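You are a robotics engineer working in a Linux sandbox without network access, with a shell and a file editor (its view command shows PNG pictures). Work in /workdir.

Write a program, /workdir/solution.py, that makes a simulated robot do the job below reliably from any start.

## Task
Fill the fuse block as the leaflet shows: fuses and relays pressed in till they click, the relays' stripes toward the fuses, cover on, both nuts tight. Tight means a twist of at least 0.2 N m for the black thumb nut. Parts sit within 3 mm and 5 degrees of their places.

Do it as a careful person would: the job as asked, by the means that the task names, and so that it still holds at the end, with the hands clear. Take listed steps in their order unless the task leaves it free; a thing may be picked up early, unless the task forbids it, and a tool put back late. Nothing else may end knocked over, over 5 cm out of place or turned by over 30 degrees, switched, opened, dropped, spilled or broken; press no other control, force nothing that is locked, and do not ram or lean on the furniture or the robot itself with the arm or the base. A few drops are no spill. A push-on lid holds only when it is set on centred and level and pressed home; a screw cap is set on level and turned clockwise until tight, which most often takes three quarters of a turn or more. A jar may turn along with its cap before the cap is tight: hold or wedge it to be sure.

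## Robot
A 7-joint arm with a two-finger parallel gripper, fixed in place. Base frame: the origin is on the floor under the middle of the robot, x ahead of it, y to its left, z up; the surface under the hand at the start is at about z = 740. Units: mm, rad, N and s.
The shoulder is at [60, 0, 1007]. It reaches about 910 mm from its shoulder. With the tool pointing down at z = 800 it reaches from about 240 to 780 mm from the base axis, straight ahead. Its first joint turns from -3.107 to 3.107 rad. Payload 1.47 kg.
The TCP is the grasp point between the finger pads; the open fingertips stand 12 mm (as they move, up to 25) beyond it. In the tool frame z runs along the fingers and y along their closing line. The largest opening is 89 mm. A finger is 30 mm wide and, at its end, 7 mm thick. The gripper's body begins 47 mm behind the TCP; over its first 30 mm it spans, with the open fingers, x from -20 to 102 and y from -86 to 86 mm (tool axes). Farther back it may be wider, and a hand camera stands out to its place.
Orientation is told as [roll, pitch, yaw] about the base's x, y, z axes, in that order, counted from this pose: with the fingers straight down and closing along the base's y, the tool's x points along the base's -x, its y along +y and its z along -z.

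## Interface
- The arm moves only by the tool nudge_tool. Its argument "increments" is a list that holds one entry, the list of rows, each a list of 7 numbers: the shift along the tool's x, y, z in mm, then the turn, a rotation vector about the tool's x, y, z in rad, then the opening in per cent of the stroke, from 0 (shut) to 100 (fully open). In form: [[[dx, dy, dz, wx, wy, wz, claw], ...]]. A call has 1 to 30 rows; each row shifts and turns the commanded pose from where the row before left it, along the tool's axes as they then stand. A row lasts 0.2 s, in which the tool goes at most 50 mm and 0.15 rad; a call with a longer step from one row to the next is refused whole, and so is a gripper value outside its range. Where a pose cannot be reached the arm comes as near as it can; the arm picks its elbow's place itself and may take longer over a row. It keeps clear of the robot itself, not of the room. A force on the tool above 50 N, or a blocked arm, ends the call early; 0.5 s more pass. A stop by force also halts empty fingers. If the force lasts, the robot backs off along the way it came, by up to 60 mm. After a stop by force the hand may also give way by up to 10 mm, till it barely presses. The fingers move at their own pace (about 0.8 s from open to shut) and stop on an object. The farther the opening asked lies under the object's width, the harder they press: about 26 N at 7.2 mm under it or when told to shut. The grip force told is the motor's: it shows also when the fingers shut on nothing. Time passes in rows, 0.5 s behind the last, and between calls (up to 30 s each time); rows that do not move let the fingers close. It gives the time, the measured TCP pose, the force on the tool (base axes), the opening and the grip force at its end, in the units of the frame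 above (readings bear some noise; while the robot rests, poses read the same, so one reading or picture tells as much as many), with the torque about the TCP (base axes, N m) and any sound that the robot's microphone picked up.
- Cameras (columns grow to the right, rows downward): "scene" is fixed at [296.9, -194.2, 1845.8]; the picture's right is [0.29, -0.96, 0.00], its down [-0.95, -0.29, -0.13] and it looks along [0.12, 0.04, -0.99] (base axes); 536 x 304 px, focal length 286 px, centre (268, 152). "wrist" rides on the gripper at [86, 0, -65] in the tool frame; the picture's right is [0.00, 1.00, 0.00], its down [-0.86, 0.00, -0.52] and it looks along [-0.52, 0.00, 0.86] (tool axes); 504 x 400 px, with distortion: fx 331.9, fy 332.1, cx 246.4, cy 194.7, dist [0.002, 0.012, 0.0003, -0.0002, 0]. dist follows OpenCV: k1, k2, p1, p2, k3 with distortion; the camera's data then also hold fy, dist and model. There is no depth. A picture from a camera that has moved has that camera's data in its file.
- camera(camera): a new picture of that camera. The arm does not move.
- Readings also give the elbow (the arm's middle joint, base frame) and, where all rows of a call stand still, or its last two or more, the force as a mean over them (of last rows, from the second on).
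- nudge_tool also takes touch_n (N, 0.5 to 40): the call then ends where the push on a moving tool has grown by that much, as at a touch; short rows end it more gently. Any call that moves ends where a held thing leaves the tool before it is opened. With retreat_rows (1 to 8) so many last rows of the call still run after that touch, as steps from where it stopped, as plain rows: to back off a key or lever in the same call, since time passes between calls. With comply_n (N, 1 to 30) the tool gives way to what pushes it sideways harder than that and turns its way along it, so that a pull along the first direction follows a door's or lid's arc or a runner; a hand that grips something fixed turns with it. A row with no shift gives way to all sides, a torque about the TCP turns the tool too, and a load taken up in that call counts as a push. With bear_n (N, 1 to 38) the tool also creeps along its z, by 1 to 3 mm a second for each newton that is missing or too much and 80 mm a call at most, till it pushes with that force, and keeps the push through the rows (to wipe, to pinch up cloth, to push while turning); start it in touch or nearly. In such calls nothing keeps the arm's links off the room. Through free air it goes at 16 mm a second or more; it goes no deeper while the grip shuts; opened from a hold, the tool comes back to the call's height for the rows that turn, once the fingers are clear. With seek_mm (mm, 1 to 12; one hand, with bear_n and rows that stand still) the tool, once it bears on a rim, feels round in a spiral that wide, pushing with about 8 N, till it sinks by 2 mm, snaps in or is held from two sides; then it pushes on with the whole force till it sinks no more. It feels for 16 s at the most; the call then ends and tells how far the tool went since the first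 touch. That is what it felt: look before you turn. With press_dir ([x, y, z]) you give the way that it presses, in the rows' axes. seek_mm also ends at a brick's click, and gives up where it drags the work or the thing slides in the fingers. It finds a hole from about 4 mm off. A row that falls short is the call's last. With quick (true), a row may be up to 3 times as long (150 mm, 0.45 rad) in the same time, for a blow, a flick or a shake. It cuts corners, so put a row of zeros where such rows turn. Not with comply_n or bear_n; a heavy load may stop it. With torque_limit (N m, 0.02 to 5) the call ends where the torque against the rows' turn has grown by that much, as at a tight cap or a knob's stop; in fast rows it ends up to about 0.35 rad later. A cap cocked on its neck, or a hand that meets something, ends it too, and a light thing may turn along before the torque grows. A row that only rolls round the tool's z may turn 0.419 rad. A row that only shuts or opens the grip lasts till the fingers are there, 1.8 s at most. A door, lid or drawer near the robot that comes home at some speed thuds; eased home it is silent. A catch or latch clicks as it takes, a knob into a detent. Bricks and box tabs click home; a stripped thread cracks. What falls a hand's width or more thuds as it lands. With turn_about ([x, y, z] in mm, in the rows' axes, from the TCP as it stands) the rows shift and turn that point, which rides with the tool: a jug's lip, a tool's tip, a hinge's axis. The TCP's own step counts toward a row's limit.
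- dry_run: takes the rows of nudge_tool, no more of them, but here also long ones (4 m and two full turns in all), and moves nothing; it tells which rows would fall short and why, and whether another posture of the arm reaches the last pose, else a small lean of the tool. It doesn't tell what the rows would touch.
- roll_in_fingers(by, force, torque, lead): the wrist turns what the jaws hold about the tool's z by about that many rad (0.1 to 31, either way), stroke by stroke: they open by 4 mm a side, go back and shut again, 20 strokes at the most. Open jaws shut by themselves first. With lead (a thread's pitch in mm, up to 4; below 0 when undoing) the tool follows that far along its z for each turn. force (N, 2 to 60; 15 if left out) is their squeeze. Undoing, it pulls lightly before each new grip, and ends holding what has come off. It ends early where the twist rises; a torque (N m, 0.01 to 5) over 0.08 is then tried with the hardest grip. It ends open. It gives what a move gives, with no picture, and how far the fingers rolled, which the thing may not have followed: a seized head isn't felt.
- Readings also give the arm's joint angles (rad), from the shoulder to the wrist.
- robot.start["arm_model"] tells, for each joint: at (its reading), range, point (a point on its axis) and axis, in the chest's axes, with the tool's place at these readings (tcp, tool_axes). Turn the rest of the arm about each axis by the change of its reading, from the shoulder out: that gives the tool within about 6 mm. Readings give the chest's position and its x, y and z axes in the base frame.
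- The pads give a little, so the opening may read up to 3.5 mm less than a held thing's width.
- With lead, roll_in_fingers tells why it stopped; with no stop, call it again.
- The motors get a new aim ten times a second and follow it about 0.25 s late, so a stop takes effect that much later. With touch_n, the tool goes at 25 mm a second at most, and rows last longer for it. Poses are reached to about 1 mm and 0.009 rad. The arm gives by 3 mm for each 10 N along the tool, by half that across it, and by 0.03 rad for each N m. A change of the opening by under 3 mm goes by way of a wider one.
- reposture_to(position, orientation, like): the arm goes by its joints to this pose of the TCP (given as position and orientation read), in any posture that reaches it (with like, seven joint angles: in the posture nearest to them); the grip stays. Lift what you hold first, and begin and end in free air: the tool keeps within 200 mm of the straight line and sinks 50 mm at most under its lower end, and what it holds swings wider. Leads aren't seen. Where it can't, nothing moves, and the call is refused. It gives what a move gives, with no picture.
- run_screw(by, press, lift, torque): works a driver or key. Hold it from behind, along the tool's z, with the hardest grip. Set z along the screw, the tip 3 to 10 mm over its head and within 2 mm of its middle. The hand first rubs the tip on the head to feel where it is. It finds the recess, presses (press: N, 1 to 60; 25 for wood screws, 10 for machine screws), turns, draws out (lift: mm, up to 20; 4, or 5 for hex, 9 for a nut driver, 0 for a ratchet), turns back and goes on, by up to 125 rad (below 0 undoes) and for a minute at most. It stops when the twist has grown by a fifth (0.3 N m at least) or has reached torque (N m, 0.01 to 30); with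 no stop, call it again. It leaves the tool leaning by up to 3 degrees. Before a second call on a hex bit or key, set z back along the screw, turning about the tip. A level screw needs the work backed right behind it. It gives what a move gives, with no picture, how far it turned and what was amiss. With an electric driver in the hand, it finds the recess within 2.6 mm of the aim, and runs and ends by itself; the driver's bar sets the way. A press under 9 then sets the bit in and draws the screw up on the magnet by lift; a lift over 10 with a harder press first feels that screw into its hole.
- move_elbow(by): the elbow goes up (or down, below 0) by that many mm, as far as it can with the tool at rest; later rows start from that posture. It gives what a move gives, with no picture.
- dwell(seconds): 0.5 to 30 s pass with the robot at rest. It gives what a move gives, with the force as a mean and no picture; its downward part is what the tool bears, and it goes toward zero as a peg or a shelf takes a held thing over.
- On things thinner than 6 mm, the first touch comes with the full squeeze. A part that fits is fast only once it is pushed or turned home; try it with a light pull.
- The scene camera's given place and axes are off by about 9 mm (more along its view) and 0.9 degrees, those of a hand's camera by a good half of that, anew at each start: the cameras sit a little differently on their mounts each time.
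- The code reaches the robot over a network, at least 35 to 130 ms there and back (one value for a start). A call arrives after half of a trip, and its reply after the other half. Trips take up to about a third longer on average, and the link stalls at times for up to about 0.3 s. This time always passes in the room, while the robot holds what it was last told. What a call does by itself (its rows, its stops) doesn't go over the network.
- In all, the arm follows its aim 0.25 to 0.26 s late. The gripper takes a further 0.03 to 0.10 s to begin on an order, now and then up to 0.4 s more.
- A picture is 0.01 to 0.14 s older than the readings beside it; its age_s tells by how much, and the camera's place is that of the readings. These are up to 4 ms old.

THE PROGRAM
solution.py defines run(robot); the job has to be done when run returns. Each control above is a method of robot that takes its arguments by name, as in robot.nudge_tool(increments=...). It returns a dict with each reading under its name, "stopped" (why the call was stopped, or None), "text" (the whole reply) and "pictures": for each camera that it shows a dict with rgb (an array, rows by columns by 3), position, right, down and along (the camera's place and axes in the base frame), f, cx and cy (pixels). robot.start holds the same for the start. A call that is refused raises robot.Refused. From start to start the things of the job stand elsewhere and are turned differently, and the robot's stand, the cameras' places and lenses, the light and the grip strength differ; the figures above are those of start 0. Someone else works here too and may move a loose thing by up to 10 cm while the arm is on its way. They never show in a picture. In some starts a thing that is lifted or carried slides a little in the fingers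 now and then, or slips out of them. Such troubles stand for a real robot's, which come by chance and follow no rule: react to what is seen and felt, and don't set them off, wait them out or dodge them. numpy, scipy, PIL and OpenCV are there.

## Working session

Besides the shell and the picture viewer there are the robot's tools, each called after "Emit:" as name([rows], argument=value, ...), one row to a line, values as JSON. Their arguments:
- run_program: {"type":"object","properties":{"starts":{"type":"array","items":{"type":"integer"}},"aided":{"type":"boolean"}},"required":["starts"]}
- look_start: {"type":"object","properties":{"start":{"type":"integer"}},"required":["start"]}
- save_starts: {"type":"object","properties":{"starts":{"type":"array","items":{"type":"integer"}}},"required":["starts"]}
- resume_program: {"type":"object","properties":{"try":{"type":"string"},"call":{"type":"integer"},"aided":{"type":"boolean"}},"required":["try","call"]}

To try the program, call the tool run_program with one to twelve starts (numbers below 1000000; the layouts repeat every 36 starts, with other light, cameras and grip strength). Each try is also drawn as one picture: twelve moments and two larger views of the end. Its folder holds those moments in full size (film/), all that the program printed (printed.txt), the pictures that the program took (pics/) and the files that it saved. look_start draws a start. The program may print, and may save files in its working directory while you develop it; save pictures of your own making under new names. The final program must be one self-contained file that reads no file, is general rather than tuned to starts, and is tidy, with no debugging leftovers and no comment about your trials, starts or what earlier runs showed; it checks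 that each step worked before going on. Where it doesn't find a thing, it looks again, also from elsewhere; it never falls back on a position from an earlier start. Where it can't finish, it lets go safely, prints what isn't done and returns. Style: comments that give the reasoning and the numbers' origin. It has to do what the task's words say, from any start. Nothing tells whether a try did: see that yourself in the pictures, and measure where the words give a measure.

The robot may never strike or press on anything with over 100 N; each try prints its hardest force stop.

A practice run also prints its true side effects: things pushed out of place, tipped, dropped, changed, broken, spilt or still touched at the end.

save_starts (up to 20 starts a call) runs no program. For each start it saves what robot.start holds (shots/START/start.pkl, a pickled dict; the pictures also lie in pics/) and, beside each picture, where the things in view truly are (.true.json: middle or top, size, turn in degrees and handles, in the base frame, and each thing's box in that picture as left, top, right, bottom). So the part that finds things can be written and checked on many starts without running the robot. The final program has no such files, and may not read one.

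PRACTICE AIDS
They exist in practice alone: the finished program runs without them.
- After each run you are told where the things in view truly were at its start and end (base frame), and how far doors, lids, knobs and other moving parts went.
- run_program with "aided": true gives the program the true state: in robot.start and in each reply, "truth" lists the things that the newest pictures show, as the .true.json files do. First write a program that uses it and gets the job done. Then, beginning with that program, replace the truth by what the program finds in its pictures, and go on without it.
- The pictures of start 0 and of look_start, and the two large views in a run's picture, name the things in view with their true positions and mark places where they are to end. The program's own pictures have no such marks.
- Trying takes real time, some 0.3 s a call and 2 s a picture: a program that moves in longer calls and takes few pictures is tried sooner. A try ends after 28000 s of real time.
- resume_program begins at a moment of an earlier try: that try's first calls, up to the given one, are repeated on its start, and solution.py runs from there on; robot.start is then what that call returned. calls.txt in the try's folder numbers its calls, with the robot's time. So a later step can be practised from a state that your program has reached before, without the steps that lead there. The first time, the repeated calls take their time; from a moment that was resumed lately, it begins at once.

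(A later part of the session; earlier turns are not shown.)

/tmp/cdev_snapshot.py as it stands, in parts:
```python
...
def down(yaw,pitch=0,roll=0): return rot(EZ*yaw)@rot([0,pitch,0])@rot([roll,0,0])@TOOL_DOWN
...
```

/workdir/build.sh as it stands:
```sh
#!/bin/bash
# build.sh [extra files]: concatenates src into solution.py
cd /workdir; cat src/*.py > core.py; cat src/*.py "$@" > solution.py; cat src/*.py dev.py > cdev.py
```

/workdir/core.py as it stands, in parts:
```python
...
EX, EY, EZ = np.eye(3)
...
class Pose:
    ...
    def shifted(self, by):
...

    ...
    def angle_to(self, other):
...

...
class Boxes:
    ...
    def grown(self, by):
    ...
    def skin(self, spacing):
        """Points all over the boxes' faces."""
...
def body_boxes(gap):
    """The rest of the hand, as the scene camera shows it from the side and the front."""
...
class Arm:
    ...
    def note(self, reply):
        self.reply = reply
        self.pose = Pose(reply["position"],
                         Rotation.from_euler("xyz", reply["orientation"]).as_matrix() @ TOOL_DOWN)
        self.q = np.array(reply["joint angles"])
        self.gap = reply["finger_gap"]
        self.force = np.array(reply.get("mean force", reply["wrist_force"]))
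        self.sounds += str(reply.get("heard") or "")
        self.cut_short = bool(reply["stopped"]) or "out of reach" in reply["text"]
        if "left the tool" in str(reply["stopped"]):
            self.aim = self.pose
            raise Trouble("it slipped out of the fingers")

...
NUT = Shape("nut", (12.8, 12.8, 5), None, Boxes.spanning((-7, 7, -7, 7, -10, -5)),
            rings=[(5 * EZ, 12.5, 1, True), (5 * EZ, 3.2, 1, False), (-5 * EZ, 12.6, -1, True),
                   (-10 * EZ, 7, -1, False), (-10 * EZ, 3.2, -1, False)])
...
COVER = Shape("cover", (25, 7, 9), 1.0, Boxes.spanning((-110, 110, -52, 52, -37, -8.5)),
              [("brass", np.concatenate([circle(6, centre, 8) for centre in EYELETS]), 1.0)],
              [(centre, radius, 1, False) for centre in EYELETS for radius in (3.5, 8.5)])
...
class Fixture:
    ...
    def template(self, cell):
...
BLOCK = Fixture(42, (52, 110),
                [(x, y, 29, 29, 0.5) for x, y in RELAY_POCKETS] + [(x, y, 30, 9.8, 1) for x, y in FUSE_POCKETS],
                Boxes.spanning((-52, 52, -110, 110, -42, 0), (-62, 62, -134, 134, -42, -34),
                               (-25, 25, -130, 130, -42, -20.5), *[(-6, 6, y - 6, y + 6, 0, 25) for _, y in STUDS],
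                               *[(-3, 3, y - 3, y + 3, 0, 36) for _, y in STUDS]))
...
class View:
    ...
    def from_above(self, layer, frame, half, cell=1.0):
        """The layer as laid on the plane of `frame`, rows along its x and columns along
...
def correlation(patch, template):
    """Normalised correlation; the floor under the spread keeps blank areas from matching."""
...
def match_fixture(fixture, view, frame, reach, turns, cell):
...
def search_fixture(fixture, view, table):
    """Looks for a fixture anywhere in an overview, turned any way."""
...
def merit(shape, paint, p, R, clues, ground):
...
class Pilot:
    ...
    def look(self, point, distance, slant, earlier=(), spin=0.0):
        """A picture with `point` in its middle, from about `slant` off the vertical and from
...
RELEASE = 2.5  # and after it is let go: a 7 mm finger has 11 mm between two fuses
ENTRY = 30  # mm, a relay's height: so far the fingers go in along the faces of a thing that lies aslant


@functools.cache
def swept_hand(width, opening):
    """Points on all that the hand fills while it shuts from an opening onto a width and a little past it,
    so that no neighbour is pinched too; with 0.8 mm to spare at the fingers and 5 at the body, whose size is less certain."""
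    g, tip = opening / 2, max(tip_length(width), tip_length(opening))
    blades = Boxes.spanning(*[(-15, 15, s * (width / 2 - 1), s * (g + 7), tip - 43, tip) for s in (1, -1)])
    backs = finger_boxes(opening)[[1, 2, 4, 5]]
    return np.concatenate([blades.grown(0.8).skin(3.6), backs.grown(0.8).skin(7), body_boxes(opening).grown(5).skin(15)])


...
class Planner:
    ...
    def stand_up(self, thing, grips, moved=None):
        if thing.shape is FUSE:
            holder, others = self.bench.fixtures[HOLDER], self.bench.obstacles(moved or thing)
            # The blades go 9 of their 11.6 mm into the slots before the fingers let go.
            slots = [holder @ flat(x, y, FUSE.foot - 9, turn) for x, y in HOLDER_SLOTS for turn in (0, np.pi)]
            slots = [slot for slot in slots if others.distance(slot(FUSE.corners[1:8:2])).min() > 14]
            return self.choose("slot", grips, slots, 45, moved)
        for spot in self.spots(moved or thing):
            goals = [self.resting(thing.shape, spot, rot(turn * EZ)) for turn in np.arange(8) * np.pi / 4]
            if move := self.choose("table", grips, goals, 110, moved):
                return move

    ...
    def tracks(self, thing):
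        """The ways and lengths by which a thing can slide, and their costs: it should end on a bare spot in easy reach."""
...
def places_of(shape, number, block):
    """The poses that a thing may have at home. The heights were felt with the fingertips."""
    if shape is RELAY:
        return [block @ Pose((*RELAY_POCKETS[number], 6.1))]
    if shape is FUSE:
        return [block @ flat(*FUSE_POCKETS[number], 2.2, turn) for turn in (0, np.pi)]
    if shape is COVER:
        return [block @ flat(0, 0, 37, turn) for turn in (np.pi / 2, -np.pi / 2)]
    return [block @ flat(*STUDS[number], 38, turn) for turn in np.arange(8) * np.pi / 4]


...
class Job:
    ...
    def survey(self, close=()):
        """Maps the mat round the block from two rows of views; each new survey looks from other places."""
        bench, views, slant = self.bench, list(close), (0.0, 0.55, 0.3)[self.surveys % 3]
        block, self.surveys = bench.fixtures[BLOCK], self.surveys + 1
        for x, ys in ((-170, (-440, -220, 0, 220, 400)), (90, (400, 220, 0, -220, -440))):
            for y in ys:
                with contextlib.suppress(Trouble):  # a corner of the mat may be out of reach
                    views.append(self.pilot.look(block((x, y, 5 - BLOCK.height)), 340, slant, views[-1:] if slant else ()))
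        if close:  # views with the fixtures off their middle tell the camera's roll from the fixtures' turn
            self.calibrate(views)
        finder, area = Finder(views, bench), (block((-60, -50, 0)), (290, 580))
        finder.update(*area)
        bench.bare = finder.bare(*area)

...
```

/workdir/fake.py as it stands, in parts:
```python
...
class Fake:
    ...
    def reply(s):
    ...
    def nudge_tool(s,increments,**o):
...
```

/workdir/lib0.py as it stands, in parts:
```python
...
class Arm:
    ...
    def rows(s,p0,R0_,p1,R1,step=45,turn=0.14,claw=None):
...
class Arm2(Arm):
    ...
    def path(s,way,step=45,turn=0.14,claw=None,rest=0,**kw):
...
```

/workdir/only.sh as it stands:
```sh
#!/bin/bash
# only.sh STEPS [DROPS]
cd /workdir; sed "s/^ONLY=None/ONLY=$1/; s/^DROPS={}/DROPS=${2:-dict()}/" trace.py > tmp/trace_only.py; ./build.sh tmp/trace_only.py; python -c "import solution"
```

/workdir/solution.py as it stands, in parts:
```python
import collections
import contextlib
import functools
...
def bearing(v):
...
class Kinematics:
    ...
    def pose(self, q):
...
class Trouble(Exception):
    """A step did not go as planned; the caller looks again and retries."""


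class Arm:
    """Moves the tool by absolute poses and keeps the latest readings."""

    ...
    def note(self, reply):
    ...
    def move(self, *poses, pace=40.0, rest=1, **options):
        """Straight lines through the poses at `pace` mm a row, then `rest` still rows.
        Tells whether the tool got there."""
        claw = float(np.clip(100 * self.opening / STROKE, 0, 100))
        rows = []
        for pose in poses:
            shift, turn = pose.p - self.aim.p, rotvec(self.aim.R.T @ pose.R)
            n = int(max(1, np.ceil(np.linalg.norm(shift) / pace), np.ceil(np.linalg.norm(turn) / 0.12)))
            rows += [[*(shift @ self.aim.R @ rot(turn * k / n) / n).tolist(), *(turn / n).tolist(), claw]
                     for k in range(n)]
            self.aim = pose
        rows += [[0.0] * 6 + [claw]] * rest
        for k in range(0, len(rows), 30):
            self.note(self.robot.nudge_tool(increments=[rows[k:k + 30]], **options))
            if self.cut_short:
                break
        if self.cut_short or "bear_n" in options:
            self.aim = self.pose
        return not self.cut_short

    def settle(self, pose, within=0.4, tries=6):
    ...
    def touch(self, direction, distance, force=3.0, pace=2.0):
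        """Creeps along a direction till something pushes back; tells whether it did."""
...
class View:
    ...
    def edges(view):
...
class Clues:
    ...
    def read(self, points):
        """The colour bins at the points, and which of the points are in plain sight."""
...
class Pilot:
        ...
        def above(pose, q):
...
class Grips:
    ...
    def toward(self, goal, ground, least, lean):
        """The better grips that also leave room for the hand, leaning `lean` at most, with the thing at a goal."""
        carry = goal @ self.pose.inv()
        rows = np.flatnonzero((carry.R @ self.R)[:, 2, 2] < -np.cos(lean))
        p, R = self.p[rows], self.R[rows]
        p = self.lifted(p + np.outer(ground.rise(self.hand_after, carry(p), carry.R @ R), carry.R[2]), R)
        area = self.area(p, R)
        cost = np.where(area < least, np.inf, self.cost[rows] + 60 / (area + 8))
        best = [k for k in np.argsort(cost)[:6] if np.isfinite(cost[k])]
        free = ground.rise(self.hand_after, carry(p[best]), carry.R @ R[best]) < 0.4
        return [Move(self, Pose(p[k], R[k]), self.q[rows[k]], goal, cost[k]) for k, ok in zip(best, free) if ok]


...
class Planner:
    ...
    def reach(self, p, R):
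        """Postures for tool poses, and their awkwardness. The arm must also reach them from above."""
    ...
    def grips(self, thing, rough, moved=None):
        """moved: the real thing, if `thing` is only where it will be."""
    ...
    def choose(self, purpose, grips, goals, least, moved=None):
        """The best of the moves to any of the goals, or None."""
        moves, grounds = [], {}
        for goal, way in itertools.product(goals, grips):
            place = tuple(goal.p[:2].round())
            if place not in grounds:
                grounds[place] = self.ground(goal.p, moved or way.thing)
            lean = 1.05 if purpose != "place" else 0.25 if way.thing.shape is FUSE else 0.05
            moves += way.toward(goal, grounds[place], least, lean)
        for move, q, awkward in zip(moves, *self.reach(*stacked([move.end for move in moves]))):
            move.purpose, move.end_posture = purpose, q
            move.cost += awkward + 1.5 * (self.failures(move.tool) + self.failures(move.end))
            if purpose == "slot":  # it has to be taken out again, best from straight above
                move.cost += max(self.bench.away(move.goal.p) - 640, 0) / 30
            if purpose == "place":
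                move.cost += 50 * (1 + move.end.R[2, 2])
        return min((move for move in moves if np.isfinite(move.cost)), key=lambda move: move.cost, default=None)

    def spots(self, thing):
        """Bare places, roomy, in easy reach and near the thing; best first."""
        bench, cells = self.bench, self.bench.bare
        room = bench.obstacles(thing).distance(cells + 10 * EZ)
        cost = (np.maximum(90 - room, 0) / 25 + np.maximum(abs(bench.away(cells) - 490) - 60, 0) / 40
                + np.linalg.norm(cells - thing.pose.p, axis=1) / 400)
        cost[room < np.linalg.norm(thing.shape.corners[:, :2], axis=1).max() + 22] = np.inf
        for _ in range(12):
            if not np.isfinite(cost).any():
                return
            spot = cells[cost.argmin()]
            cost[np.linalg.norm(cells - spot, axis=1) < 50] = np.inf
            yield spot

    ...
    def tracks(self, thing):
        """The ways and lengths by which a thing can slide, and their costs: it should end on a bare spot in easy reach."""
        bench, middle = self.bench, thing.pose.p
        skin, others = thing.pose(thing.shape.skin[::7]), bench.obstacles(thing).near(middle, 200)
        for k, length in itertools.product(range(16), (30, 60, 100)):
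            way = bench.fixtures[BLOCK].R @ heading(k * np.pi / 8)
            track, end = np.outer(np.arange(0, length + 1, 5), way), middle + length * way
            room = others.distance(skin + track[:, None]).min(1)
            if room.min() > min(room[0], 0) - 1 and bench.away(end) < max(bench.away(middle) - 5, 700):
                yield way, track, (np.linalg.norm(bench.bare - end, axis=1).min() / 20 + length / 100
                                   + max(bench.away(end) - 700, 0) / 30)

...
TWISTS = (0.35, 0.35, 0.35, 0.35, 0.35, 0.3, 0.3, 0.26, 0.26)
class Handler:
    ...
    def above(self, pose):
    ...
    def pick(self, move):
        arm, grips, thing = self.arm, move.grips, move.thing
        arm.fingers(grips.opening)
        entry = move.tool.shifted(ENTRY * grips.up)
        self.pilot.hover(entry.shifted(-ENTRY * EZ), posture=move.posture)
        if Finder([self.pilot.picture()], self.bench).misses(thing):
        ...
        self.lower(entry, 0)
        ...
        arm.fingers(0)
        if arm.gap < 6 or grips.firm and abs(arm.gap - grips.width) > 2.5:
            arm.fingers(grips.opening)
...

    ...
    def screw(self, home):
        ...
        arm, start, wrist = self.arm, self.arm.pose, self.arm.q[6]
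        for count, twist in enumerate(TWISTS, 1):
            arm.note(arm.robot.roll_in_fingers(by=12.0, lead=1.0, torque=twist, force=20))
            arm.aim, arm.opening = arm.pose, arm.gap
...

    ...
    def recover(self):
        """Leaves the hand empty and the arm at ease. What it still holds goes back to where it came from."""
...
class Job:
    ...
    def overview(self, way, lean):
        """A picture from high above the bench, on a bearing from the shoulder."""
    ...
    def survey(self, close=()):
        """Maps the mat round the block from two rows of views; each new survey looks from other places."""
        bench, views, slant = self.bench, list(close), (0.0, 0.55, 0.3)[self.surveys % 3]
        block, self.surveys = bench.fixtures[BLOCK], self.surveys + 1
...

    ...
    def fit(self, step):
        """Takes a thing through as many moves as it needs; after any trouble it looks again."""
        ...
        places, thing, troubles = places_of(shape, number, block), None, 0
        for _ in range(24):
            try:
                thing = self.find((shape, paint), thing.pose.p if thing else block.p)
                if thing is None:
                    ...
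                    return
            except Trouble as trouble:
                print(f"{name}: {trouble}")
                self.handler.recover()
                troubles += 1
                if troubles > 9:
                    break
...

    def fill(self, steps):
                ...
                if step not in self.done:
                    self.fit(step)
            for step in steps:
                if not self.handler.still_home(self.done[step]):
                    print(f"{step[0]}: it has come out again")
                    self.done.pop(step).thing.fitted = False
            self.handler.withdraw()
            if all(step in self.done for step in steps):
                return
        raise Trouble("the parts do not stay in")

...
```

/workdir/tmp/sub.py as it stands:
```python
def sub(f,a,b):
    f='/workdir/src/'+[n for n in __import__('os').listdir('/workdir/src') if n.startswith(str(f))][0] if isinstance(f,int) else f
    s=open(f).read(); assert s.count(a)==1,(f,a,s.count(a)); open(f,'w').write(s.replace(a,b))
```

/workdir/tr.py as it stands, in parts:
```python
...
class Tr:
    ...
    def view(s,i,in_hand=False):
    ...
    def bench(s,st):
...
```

View /workdir/tmp/a.png

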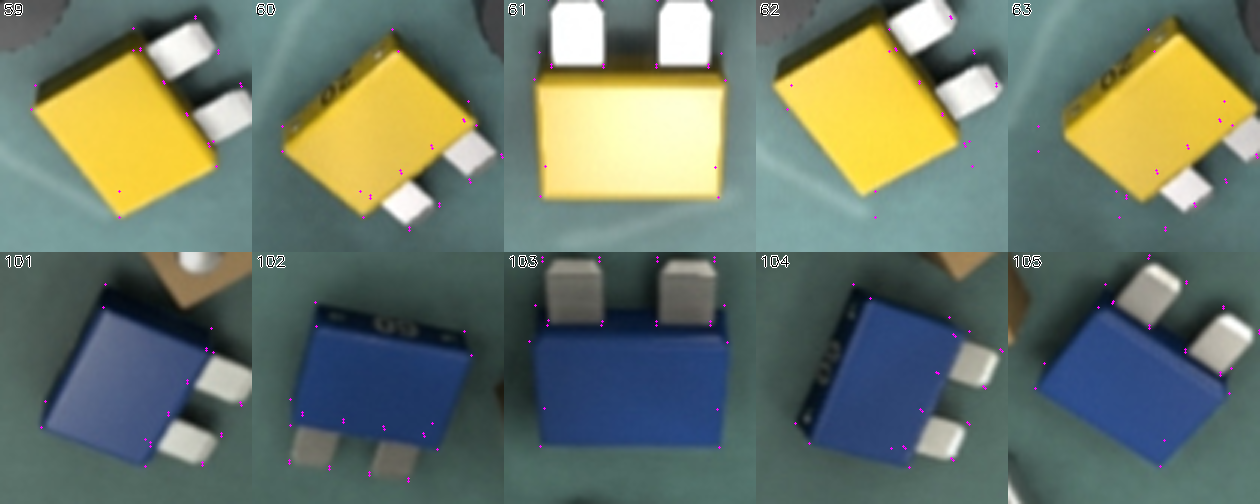

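```bash
cd /workdir; rm -rf tmp/src_036; cp -r src tmp/src_036; cat > tmp/e1.py <<'E'
import sys; sys.path.insert(0,'/workdir/tmp')
from sub import sub
sub(10,'import collections\n','''"""Fills the fuse block as its leaflet shows: four relays, eight fuses, the cover, two thumb nuts.

Seeing. The pockets leave under 1 mm of play, and the hand camera sits some 5 mm and half a degree
off its given place. So the block and the parts holder are found by their patterns of openings, and
the camera is calibrated on them. Loose things are then found by colour in several views at once,
and measured by fitting their edges.

Planning. Parts lie about anyhow, but go in only legs down and held from above. For each part the
planner picks one move at a time: into its place if it can, else onto its legs, else into the open.
The part is measured anew before each move, since someone may have moved it.

Handling. Every approach ends at a light touch. Pockets and studs are found by feel, a part counts
as fitted when it has clicked or feels as low as a clicked one, and a nut when its twist has risen.
Whatever goes wrong raises Trouble, upon which the hand lets go safely and the robot looks again.

Units are mm, rad, N and N m. Costs only rank choices: about 1 is a mild drawback, 4 a grave one.
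"""

import collections
''')
sub(20,'''    """A step did not go as planned; the caller looks again and retries."""
''','''    """A step did not go as planned; the caller looks again and retries."""


SETBACKS = (Trouble, ValueError)  # a fit raises the latter when the pictures give it nothing to go by
''')
sub(20,'''            self.note(self.robot.nudge_tool(increments=[rows[k:k + 30]], **options))
            if self.cut_short:
''','''            try:
                self.note(self.robot.nudge_tool(increments=[rows[k:k + 30]], **options))
            except self.robot.Refused as refusal:
                self.aim = self.pose
                raise Trouble(f"a move was refused: {refusal}") from refusal
            if self.cut_short:
''')
sub(20,'''        Tells whether the tool got there."""
''','''        Tells whether the tool got there. A call takes 30 rows, each of 0.15 rad at most."""
''')
sub(80,'''            except Trouble as trouble:
                print(f"{name}: {trouble}")''','''            except SETBACKS as trouble:
                print(f"{name}: {trouble}")''')
sub(80,'''            except Trouble as trouble:
                print(f"First look''','''            except SETBACKS as trouble:
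                print(f"First look''')
sub(80,'''            self.fit(step)


def run''','''            self.fit(step)

    def leave(self):
        """Lets go of whatever is held and parks the hand high above the bench."""
        self.handler.recover()
        self.overview(bearing(self.arm.pose.p - self.arm.kin.shoulder), 0.75)


def run''')
sub(80,'''    except Trouble as trouble:
        print(f"Stopped: {trouble}.")
    with contextlib.suppress(Trouble):
        job.handler.recover()
''','''    except SETBACKS as trouble:
        print(f"Stopped: {trouble}.")
    with contextlib.suppress(*SETBACKS):
        job.leave()
''')
sub(80,'''        """Maps the mat round the block from two rows of views; each new survey looks from other places."""''',
'''        """Maps the mat round the block from two rows of views; each new survey looks from other places.
        From 340 mm a view covers 400 by 500 mm, so that each place shows in two or more."""''')
sub(80,'''        for _ in range(24):
            try:
                thing = self.find''','''        for _ in range(24):  # a part takes two or three moves, and as many again after each of up to ten troubles
            try:
                thing = self.find''')
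sub(75,'''        if arm.gap < 6 or grips.firm and abs(arm.gap - grips.width) > 2.5:''','''        # The thinnest thing, a fuse, is 8.8 mm thick; the pads give by less than 2.5 mm on these hard parts.
        if arm.gap < 6 or grips.firm and abs(arm.gap - grips.width) > 2.5:''')
sub(75,'''        for count, twist in enumerate(TWISTS, 1):
''','''        for count, twist in enumerate(TWISTS, 1):  # 12 rad are two turns
''')
sub(70,'''        """The better grips that also leave room for the hand, leaning `lean` at most, with the thing at a goal."""''',
'''        """The better grips on `least` mm² or more that also leave room for the hand, leaning `lean` at most,
        with the thing at a goal."""''')
sub(70,'''        cost = (np.maximum(90 - room, 0) / 25''','''        # From 430 to 550 mm off the shoulder the hand can lean either way.
        cost = (np.maximum(90 - room, 0) / 25''')
sub(70,'''        """The ways and lengths by which a thing can slide, and their costs: it should end on a bare spot in easy reach."""''',
'''        """The ways and lengths by which a thing can slide, and their costs. It should end on a bare spot
        within 700 mm of the shoulder, which is about as far as the hand reaches when it points down."""''')
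sub(70,'''            lean = 1.05 if purpose''','''            # Leaning by more than 60 degrees, the gripper's body would meet the table.
            lean = 1.05 if purpose''')
E
python tmp/e1.py && ./build.sh && python -m pyflakes solution.py 2>&1 | head; awk 'length>120' solution.py | wc -l; awk 'length>120 {print FILENAME": "length": "$0}' solution.py | cut -c1-175
python - <<'E'
import ast,re,collections
src=open('/workdir/solution.py').read(); t=ast.parse(src)
names=[n.name for n in ast.walk(t) if isinstance(n,(ast.FunctionDef,ast.ClassDef))]+[x.id for n in t.body if isinstance(n,ast.Assign) for x in ast.walk(n.targets[0]) if isinstance(x,ast.Name)]
attrs={n.attr for n in ast.walk(t) if isinstance(n,ast.Attribute) and isinstance(n.ctx,ast.Store)}
loads={n.attr for n in ast.walk(t) if isinstance(n,ast.Attribute) and isinstance(n.ctx,ast.Load)}|{n.id for n in ast.walk(t) if isinstance(n,ast.Name) and isinstance(n.ctx,ast.Load)}
print('unused',[n for n in names if n not in loads and not n.startswith('__')], 'attrs',[a for a in attrs if a not in {n.attr for n in ast.walk(t) if isinstance(n,ast.Attribute) and isinstance(n.ctx,ast.Load)}])
E
```

```text
python3.13: No module named pyflakes
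16
solution.py: 121:     """A picture of the hand camera with the pose it was taken from; `frame` carries the base frame to the one in use."""
solution.py: 121:             score = np.minimum(correlation(turned[:-cut - 1], template[:cut]), correlation(turned[cut:], template[cut:]))
solution.py: 125:     return max((match_fixture(fixture, view, pose.shifted(rise * EZ), reach, np.radians(turns), 1.2) for rise in (-9, 0, 9)),
solution.py: 125:         patch, seen = view.from_above((card * (view.light > np.median(view.light))).astype(np.float32), frame, (220, 520), 2)
solution.py: 123:             thing.pose.R = R[merit(shape, thing.paint, np.tile(thing.pose.p, (len(R), 1)), R, clues, self.ground).argmax()]
solution.py: 139:             if thing.grade > 0.55 and backing > least and thing.grade + 0.5 * backing > 0.95 and shown > 1.3 + 0.4 * (len(self.clues) > 4):
solution.py: 122:         return np.array([bearing(self.kin.pose(q).p - self.kin.shoulder), -0.4, 0, 1.9, 0, 1.4, np.clip(q[6], -2.5, 2.5)])
solution.py: 122:             q = np.concatenate([np.linspace(a, b, int(np.abs(b - a).max() / 0.06) + 2) for a, b in zip(route, route[1:])])
solution.py: 126:     so that no neighbour is pinched too; with 0.8 mm to spare at the fingers and 5 at the body, whose size is less certain."""
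solution.py: 121:     return np.concatenate([blades.grown(0.8).skin(3.6), backs.grown(0.8).skin(7), body_boxes(opening).grown(5).skin(15)])
solution.py: 122:         self.p, self.R, self.q, self.cost = (a[np.isfinite(awkward)] for a in (p[some], R[some], q, cost[some] + awkward))
solution.py: 124:         return sum(np.linalg.norm(tool.p - pose.p) < 12 and tool.angle_to(pose) < 0.3 for tool in self.failed + self.shoved)
solution.py: 125:         for (way, track, cost), (lean, side), spin in itertools.product(self.tracks(thing), leans, np.arange(8) * np.pi / 4):
solution.py: 122: CLOSING_STEPS = [("the cover", COVER, "grey", 0), ("the first nut", NUT, "black", 0), ("the second nut", NUT, "black", 1)]
solution.py: 121:                 found[fixture] = max(found[fixture], search_fixture(fixture, views[-1], bench.table), key=lambda e: e[0])
solution.py: 123:                     views.append(self.pilot.look(block((x, y, 5 - BLOCK.height)), 340, slant, views[-1:] if slant else ()))
unused ['run'] attrs ['force']
```

```bash
cd /workdir; cat > tmp/e2.py <<'E'
import sys; sys.path.insert(0,'/workdir/tmp')
from sub import sub
sub(20,'''        self.force = np.array(reply.get("mean force", reply["wrist_force"]))
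''','')
sub(40,'''"""A picture of the hand camera with the pose it was taken from; `frame` carries the base frame to the one in use."""''',
'''"""A picture of the hand camera and the pose it was taken from; `frame` carries the base frame to the one in use."""''')
sub(40,'''            score = np.minimum(correlation(turned[:-cut - 1], template[:cut]), correlation(turned[cut:], template[cut:]))''',
'''            score = np.minimum(correlation(turned[:-cut - 1], template[:cut]),
                               correlation(turned[cut:], template[cut:]))''')
sub(50,'''    return max((match_fixture(fixture, view, pose.shifted(rise * EZ), reach, np.radians(turns), 1.2) for rise in (-9, 0, 9)),
               key=lambda entry: entry[0])''','''    return max((match_fixture(fixture, view, pose.shifted(rise * EZ), reach, np.radians(turns), 1.2)
                for rise in (-9, 0, 9)), key=lambda entry: entry[0])''')
sub(50,'''        patch, seen = view.from_above((card * (view.light > np.median(view.light))).astype(np.float32), frame, (220, 520), 2)''',
'''        card *= view.light > np.median(view.light)
        patch, seen = view.from_above(card.astype(np.float32), frame, (220, 520), 2)''')
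sub(54,'''            thing.pose.R = R[merit(shape, thing.paint, np.tile(thing.pose.p, (len(R), 1)), R, clues, self.ground).argmax()]''',
'''            p = np.tile(thing.pose.p, (len(R), 1))
            thing.pose.R = R[merit(shape, thing.paint, p, R, clues, self.ground).argmax()]''')
sub(54,'''            if thing.grade > 0.55 and backing > least and thing.grade + 0.5 * backing > 0.95 and shown > 1.3 + 0.4 * (len(self.clues) > 4):
                found.append((thing.grade + 0.5 * backing, thing))''','''            score, views_needed = thing.grade + 0.5 * backing, 1.7 if len(self.clues) > 4 else 1.3
            if thing.grade > 0.55 and backing > least and score > 0.95 and shown > views_needed:
                found.append((score, thing))''')
sub(60,'''        return np.array([bearing(self.kin.pose(q).p - self.kin.shoulder), -0.4, 0, 1.9, 0, 1.4, np.clip(q[6], -2.5, 2.5)])''',
'''        way = bearing(self.kin.pose(q).p - self.kin.shoulder)
        return np.array([way, -0.4, 0, 1.9, 0, 1.4, np.clip(q[6], -2.5, 2.5)])''')
sub(60,'''            q = np.concatenate([np.linspace(a, b, int(np.abs(b - a).max() / 0.06) + 2) for a, b in zip(route, route[1:])])''',
'''            q = np.concatenate([np.linspace(a, b, int(np.abs(b - a).max() / 0.06) + 2)
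                                for a, b in zip(route, route[1:])])''')
sub(70,'''    """Points on all that the hand fills while it shuts from an opening onto a width and a little past it,
    so that no neighbour is pinched too; with 0.8 mm to spare at the fingers and 5 at the body, whose size is less certain."""''',
'''    """Points on all that the hand fills while it shuts from an opening onto a width and a little past it, so that
    no neighbour is pinched too; with 0.8 mm to spare at the fingers and 5 at the body, whose size is less certain."""''')
sub(70,'''    return np.concatenate([blades.grown(0.8).skin(3.6), backs.grown(0.8).skin(7), body_boxes(opening).grown(5).skin(15)])''',
'''    return np.r_[blades.grown(0.8).skin(3.6), backs.grown(0.8).skin(7), body_boxes(opening).grown(5).skin(15)]''')
sub(70,'''        self.p, self.R, self.q, self.cost = (a[np.isfinite(awkward)] for a in (p[some], R[some], q, cost[some] + awkward))''',
'''        within = np.isfinite(awkward)
        self.p, self.R, self.q, self.cost = (a[within] for a in (p[some], R[some], q, cost[some] + awkward))''')
sub(70,'''        return sum(np.linalg.norm(tool.p - pose.p) < 12 and tool.angle_to(pose) < 0.3 for tool in self.failed + self.shoved)''',
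'''        return sum(np.linalg.norm(tool.p - pose.p) < 12 and tool.angle_to(pose) < 0.3
                   for tool in self.failed + self.shoved)''')
sub(70,'''        for (way, track, cost), (lean, side), spin in itertools.product(self.tracks(thing), leans, np.arange(8) * np.pi / 4):''',
'''        for (way, track, cost), (lean, side), spin in itertools.product(self.tracks(thing), leans, EIGHTHS):''')
sub(70,'''for turn in np.arange(8) * np.pi / 4]
            if move''','''for turn in EIGHTHS]
            if move''')
sub(70,'''38, turn) for turn in np.arange(8) * np.pi / 4]''','''38, turn) for turn in EIGHTHS]''')
sub(70,'''lies aslant
''','''lies aslant
EIGHTHS = np.arange(8) * np.pi / 4
''')
sub(80,'''CLOSING_STEPS = [("the cover", COVER, "grey", 0), ("the first nut", NUT, "black", 0), ("the second nut", NUT, "black", 1)]''',
'''CLOSING_STEPS = [("the cover", COVER, "grey", 0),
                 ("the first nut", NUT, "black", 0), ("the second nut", NUT, "black", 1)]''')
sub(80,'''                found[fixture] = max(found[fixture], search_fixture(fixture, views[-1], bench.table), key=lambda e: e[0])''',
'''                new = search_fixture(fixture, views[-1], bench.table)
                found[fixture] = max(found[fixture], new, key=lambda entry: entry[0])''')
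sub(80,'''                with contextlib.suppress(Trouble):  # a corner of the mat may be out of reach
                    views.append(self.pilot.look(block((x, y, 5 - BLOCK.height)), 340, slant, views[-1:] if slant else ()))''',
'''                point = block((x, y, 5 - BLOCK.height))
                with contextlib.suppress(Trouble):  # a corner of the mat may be out of reach
                    views.append(self.pilot.look(point, 340, slant, views[-1:] if slant else ()))''')
E
python tmp/e2.py && ./only.sh None && awk 'length>120' core.py | wc -l; grep -n "\.force" trace.py core.py
```

```text
0
```

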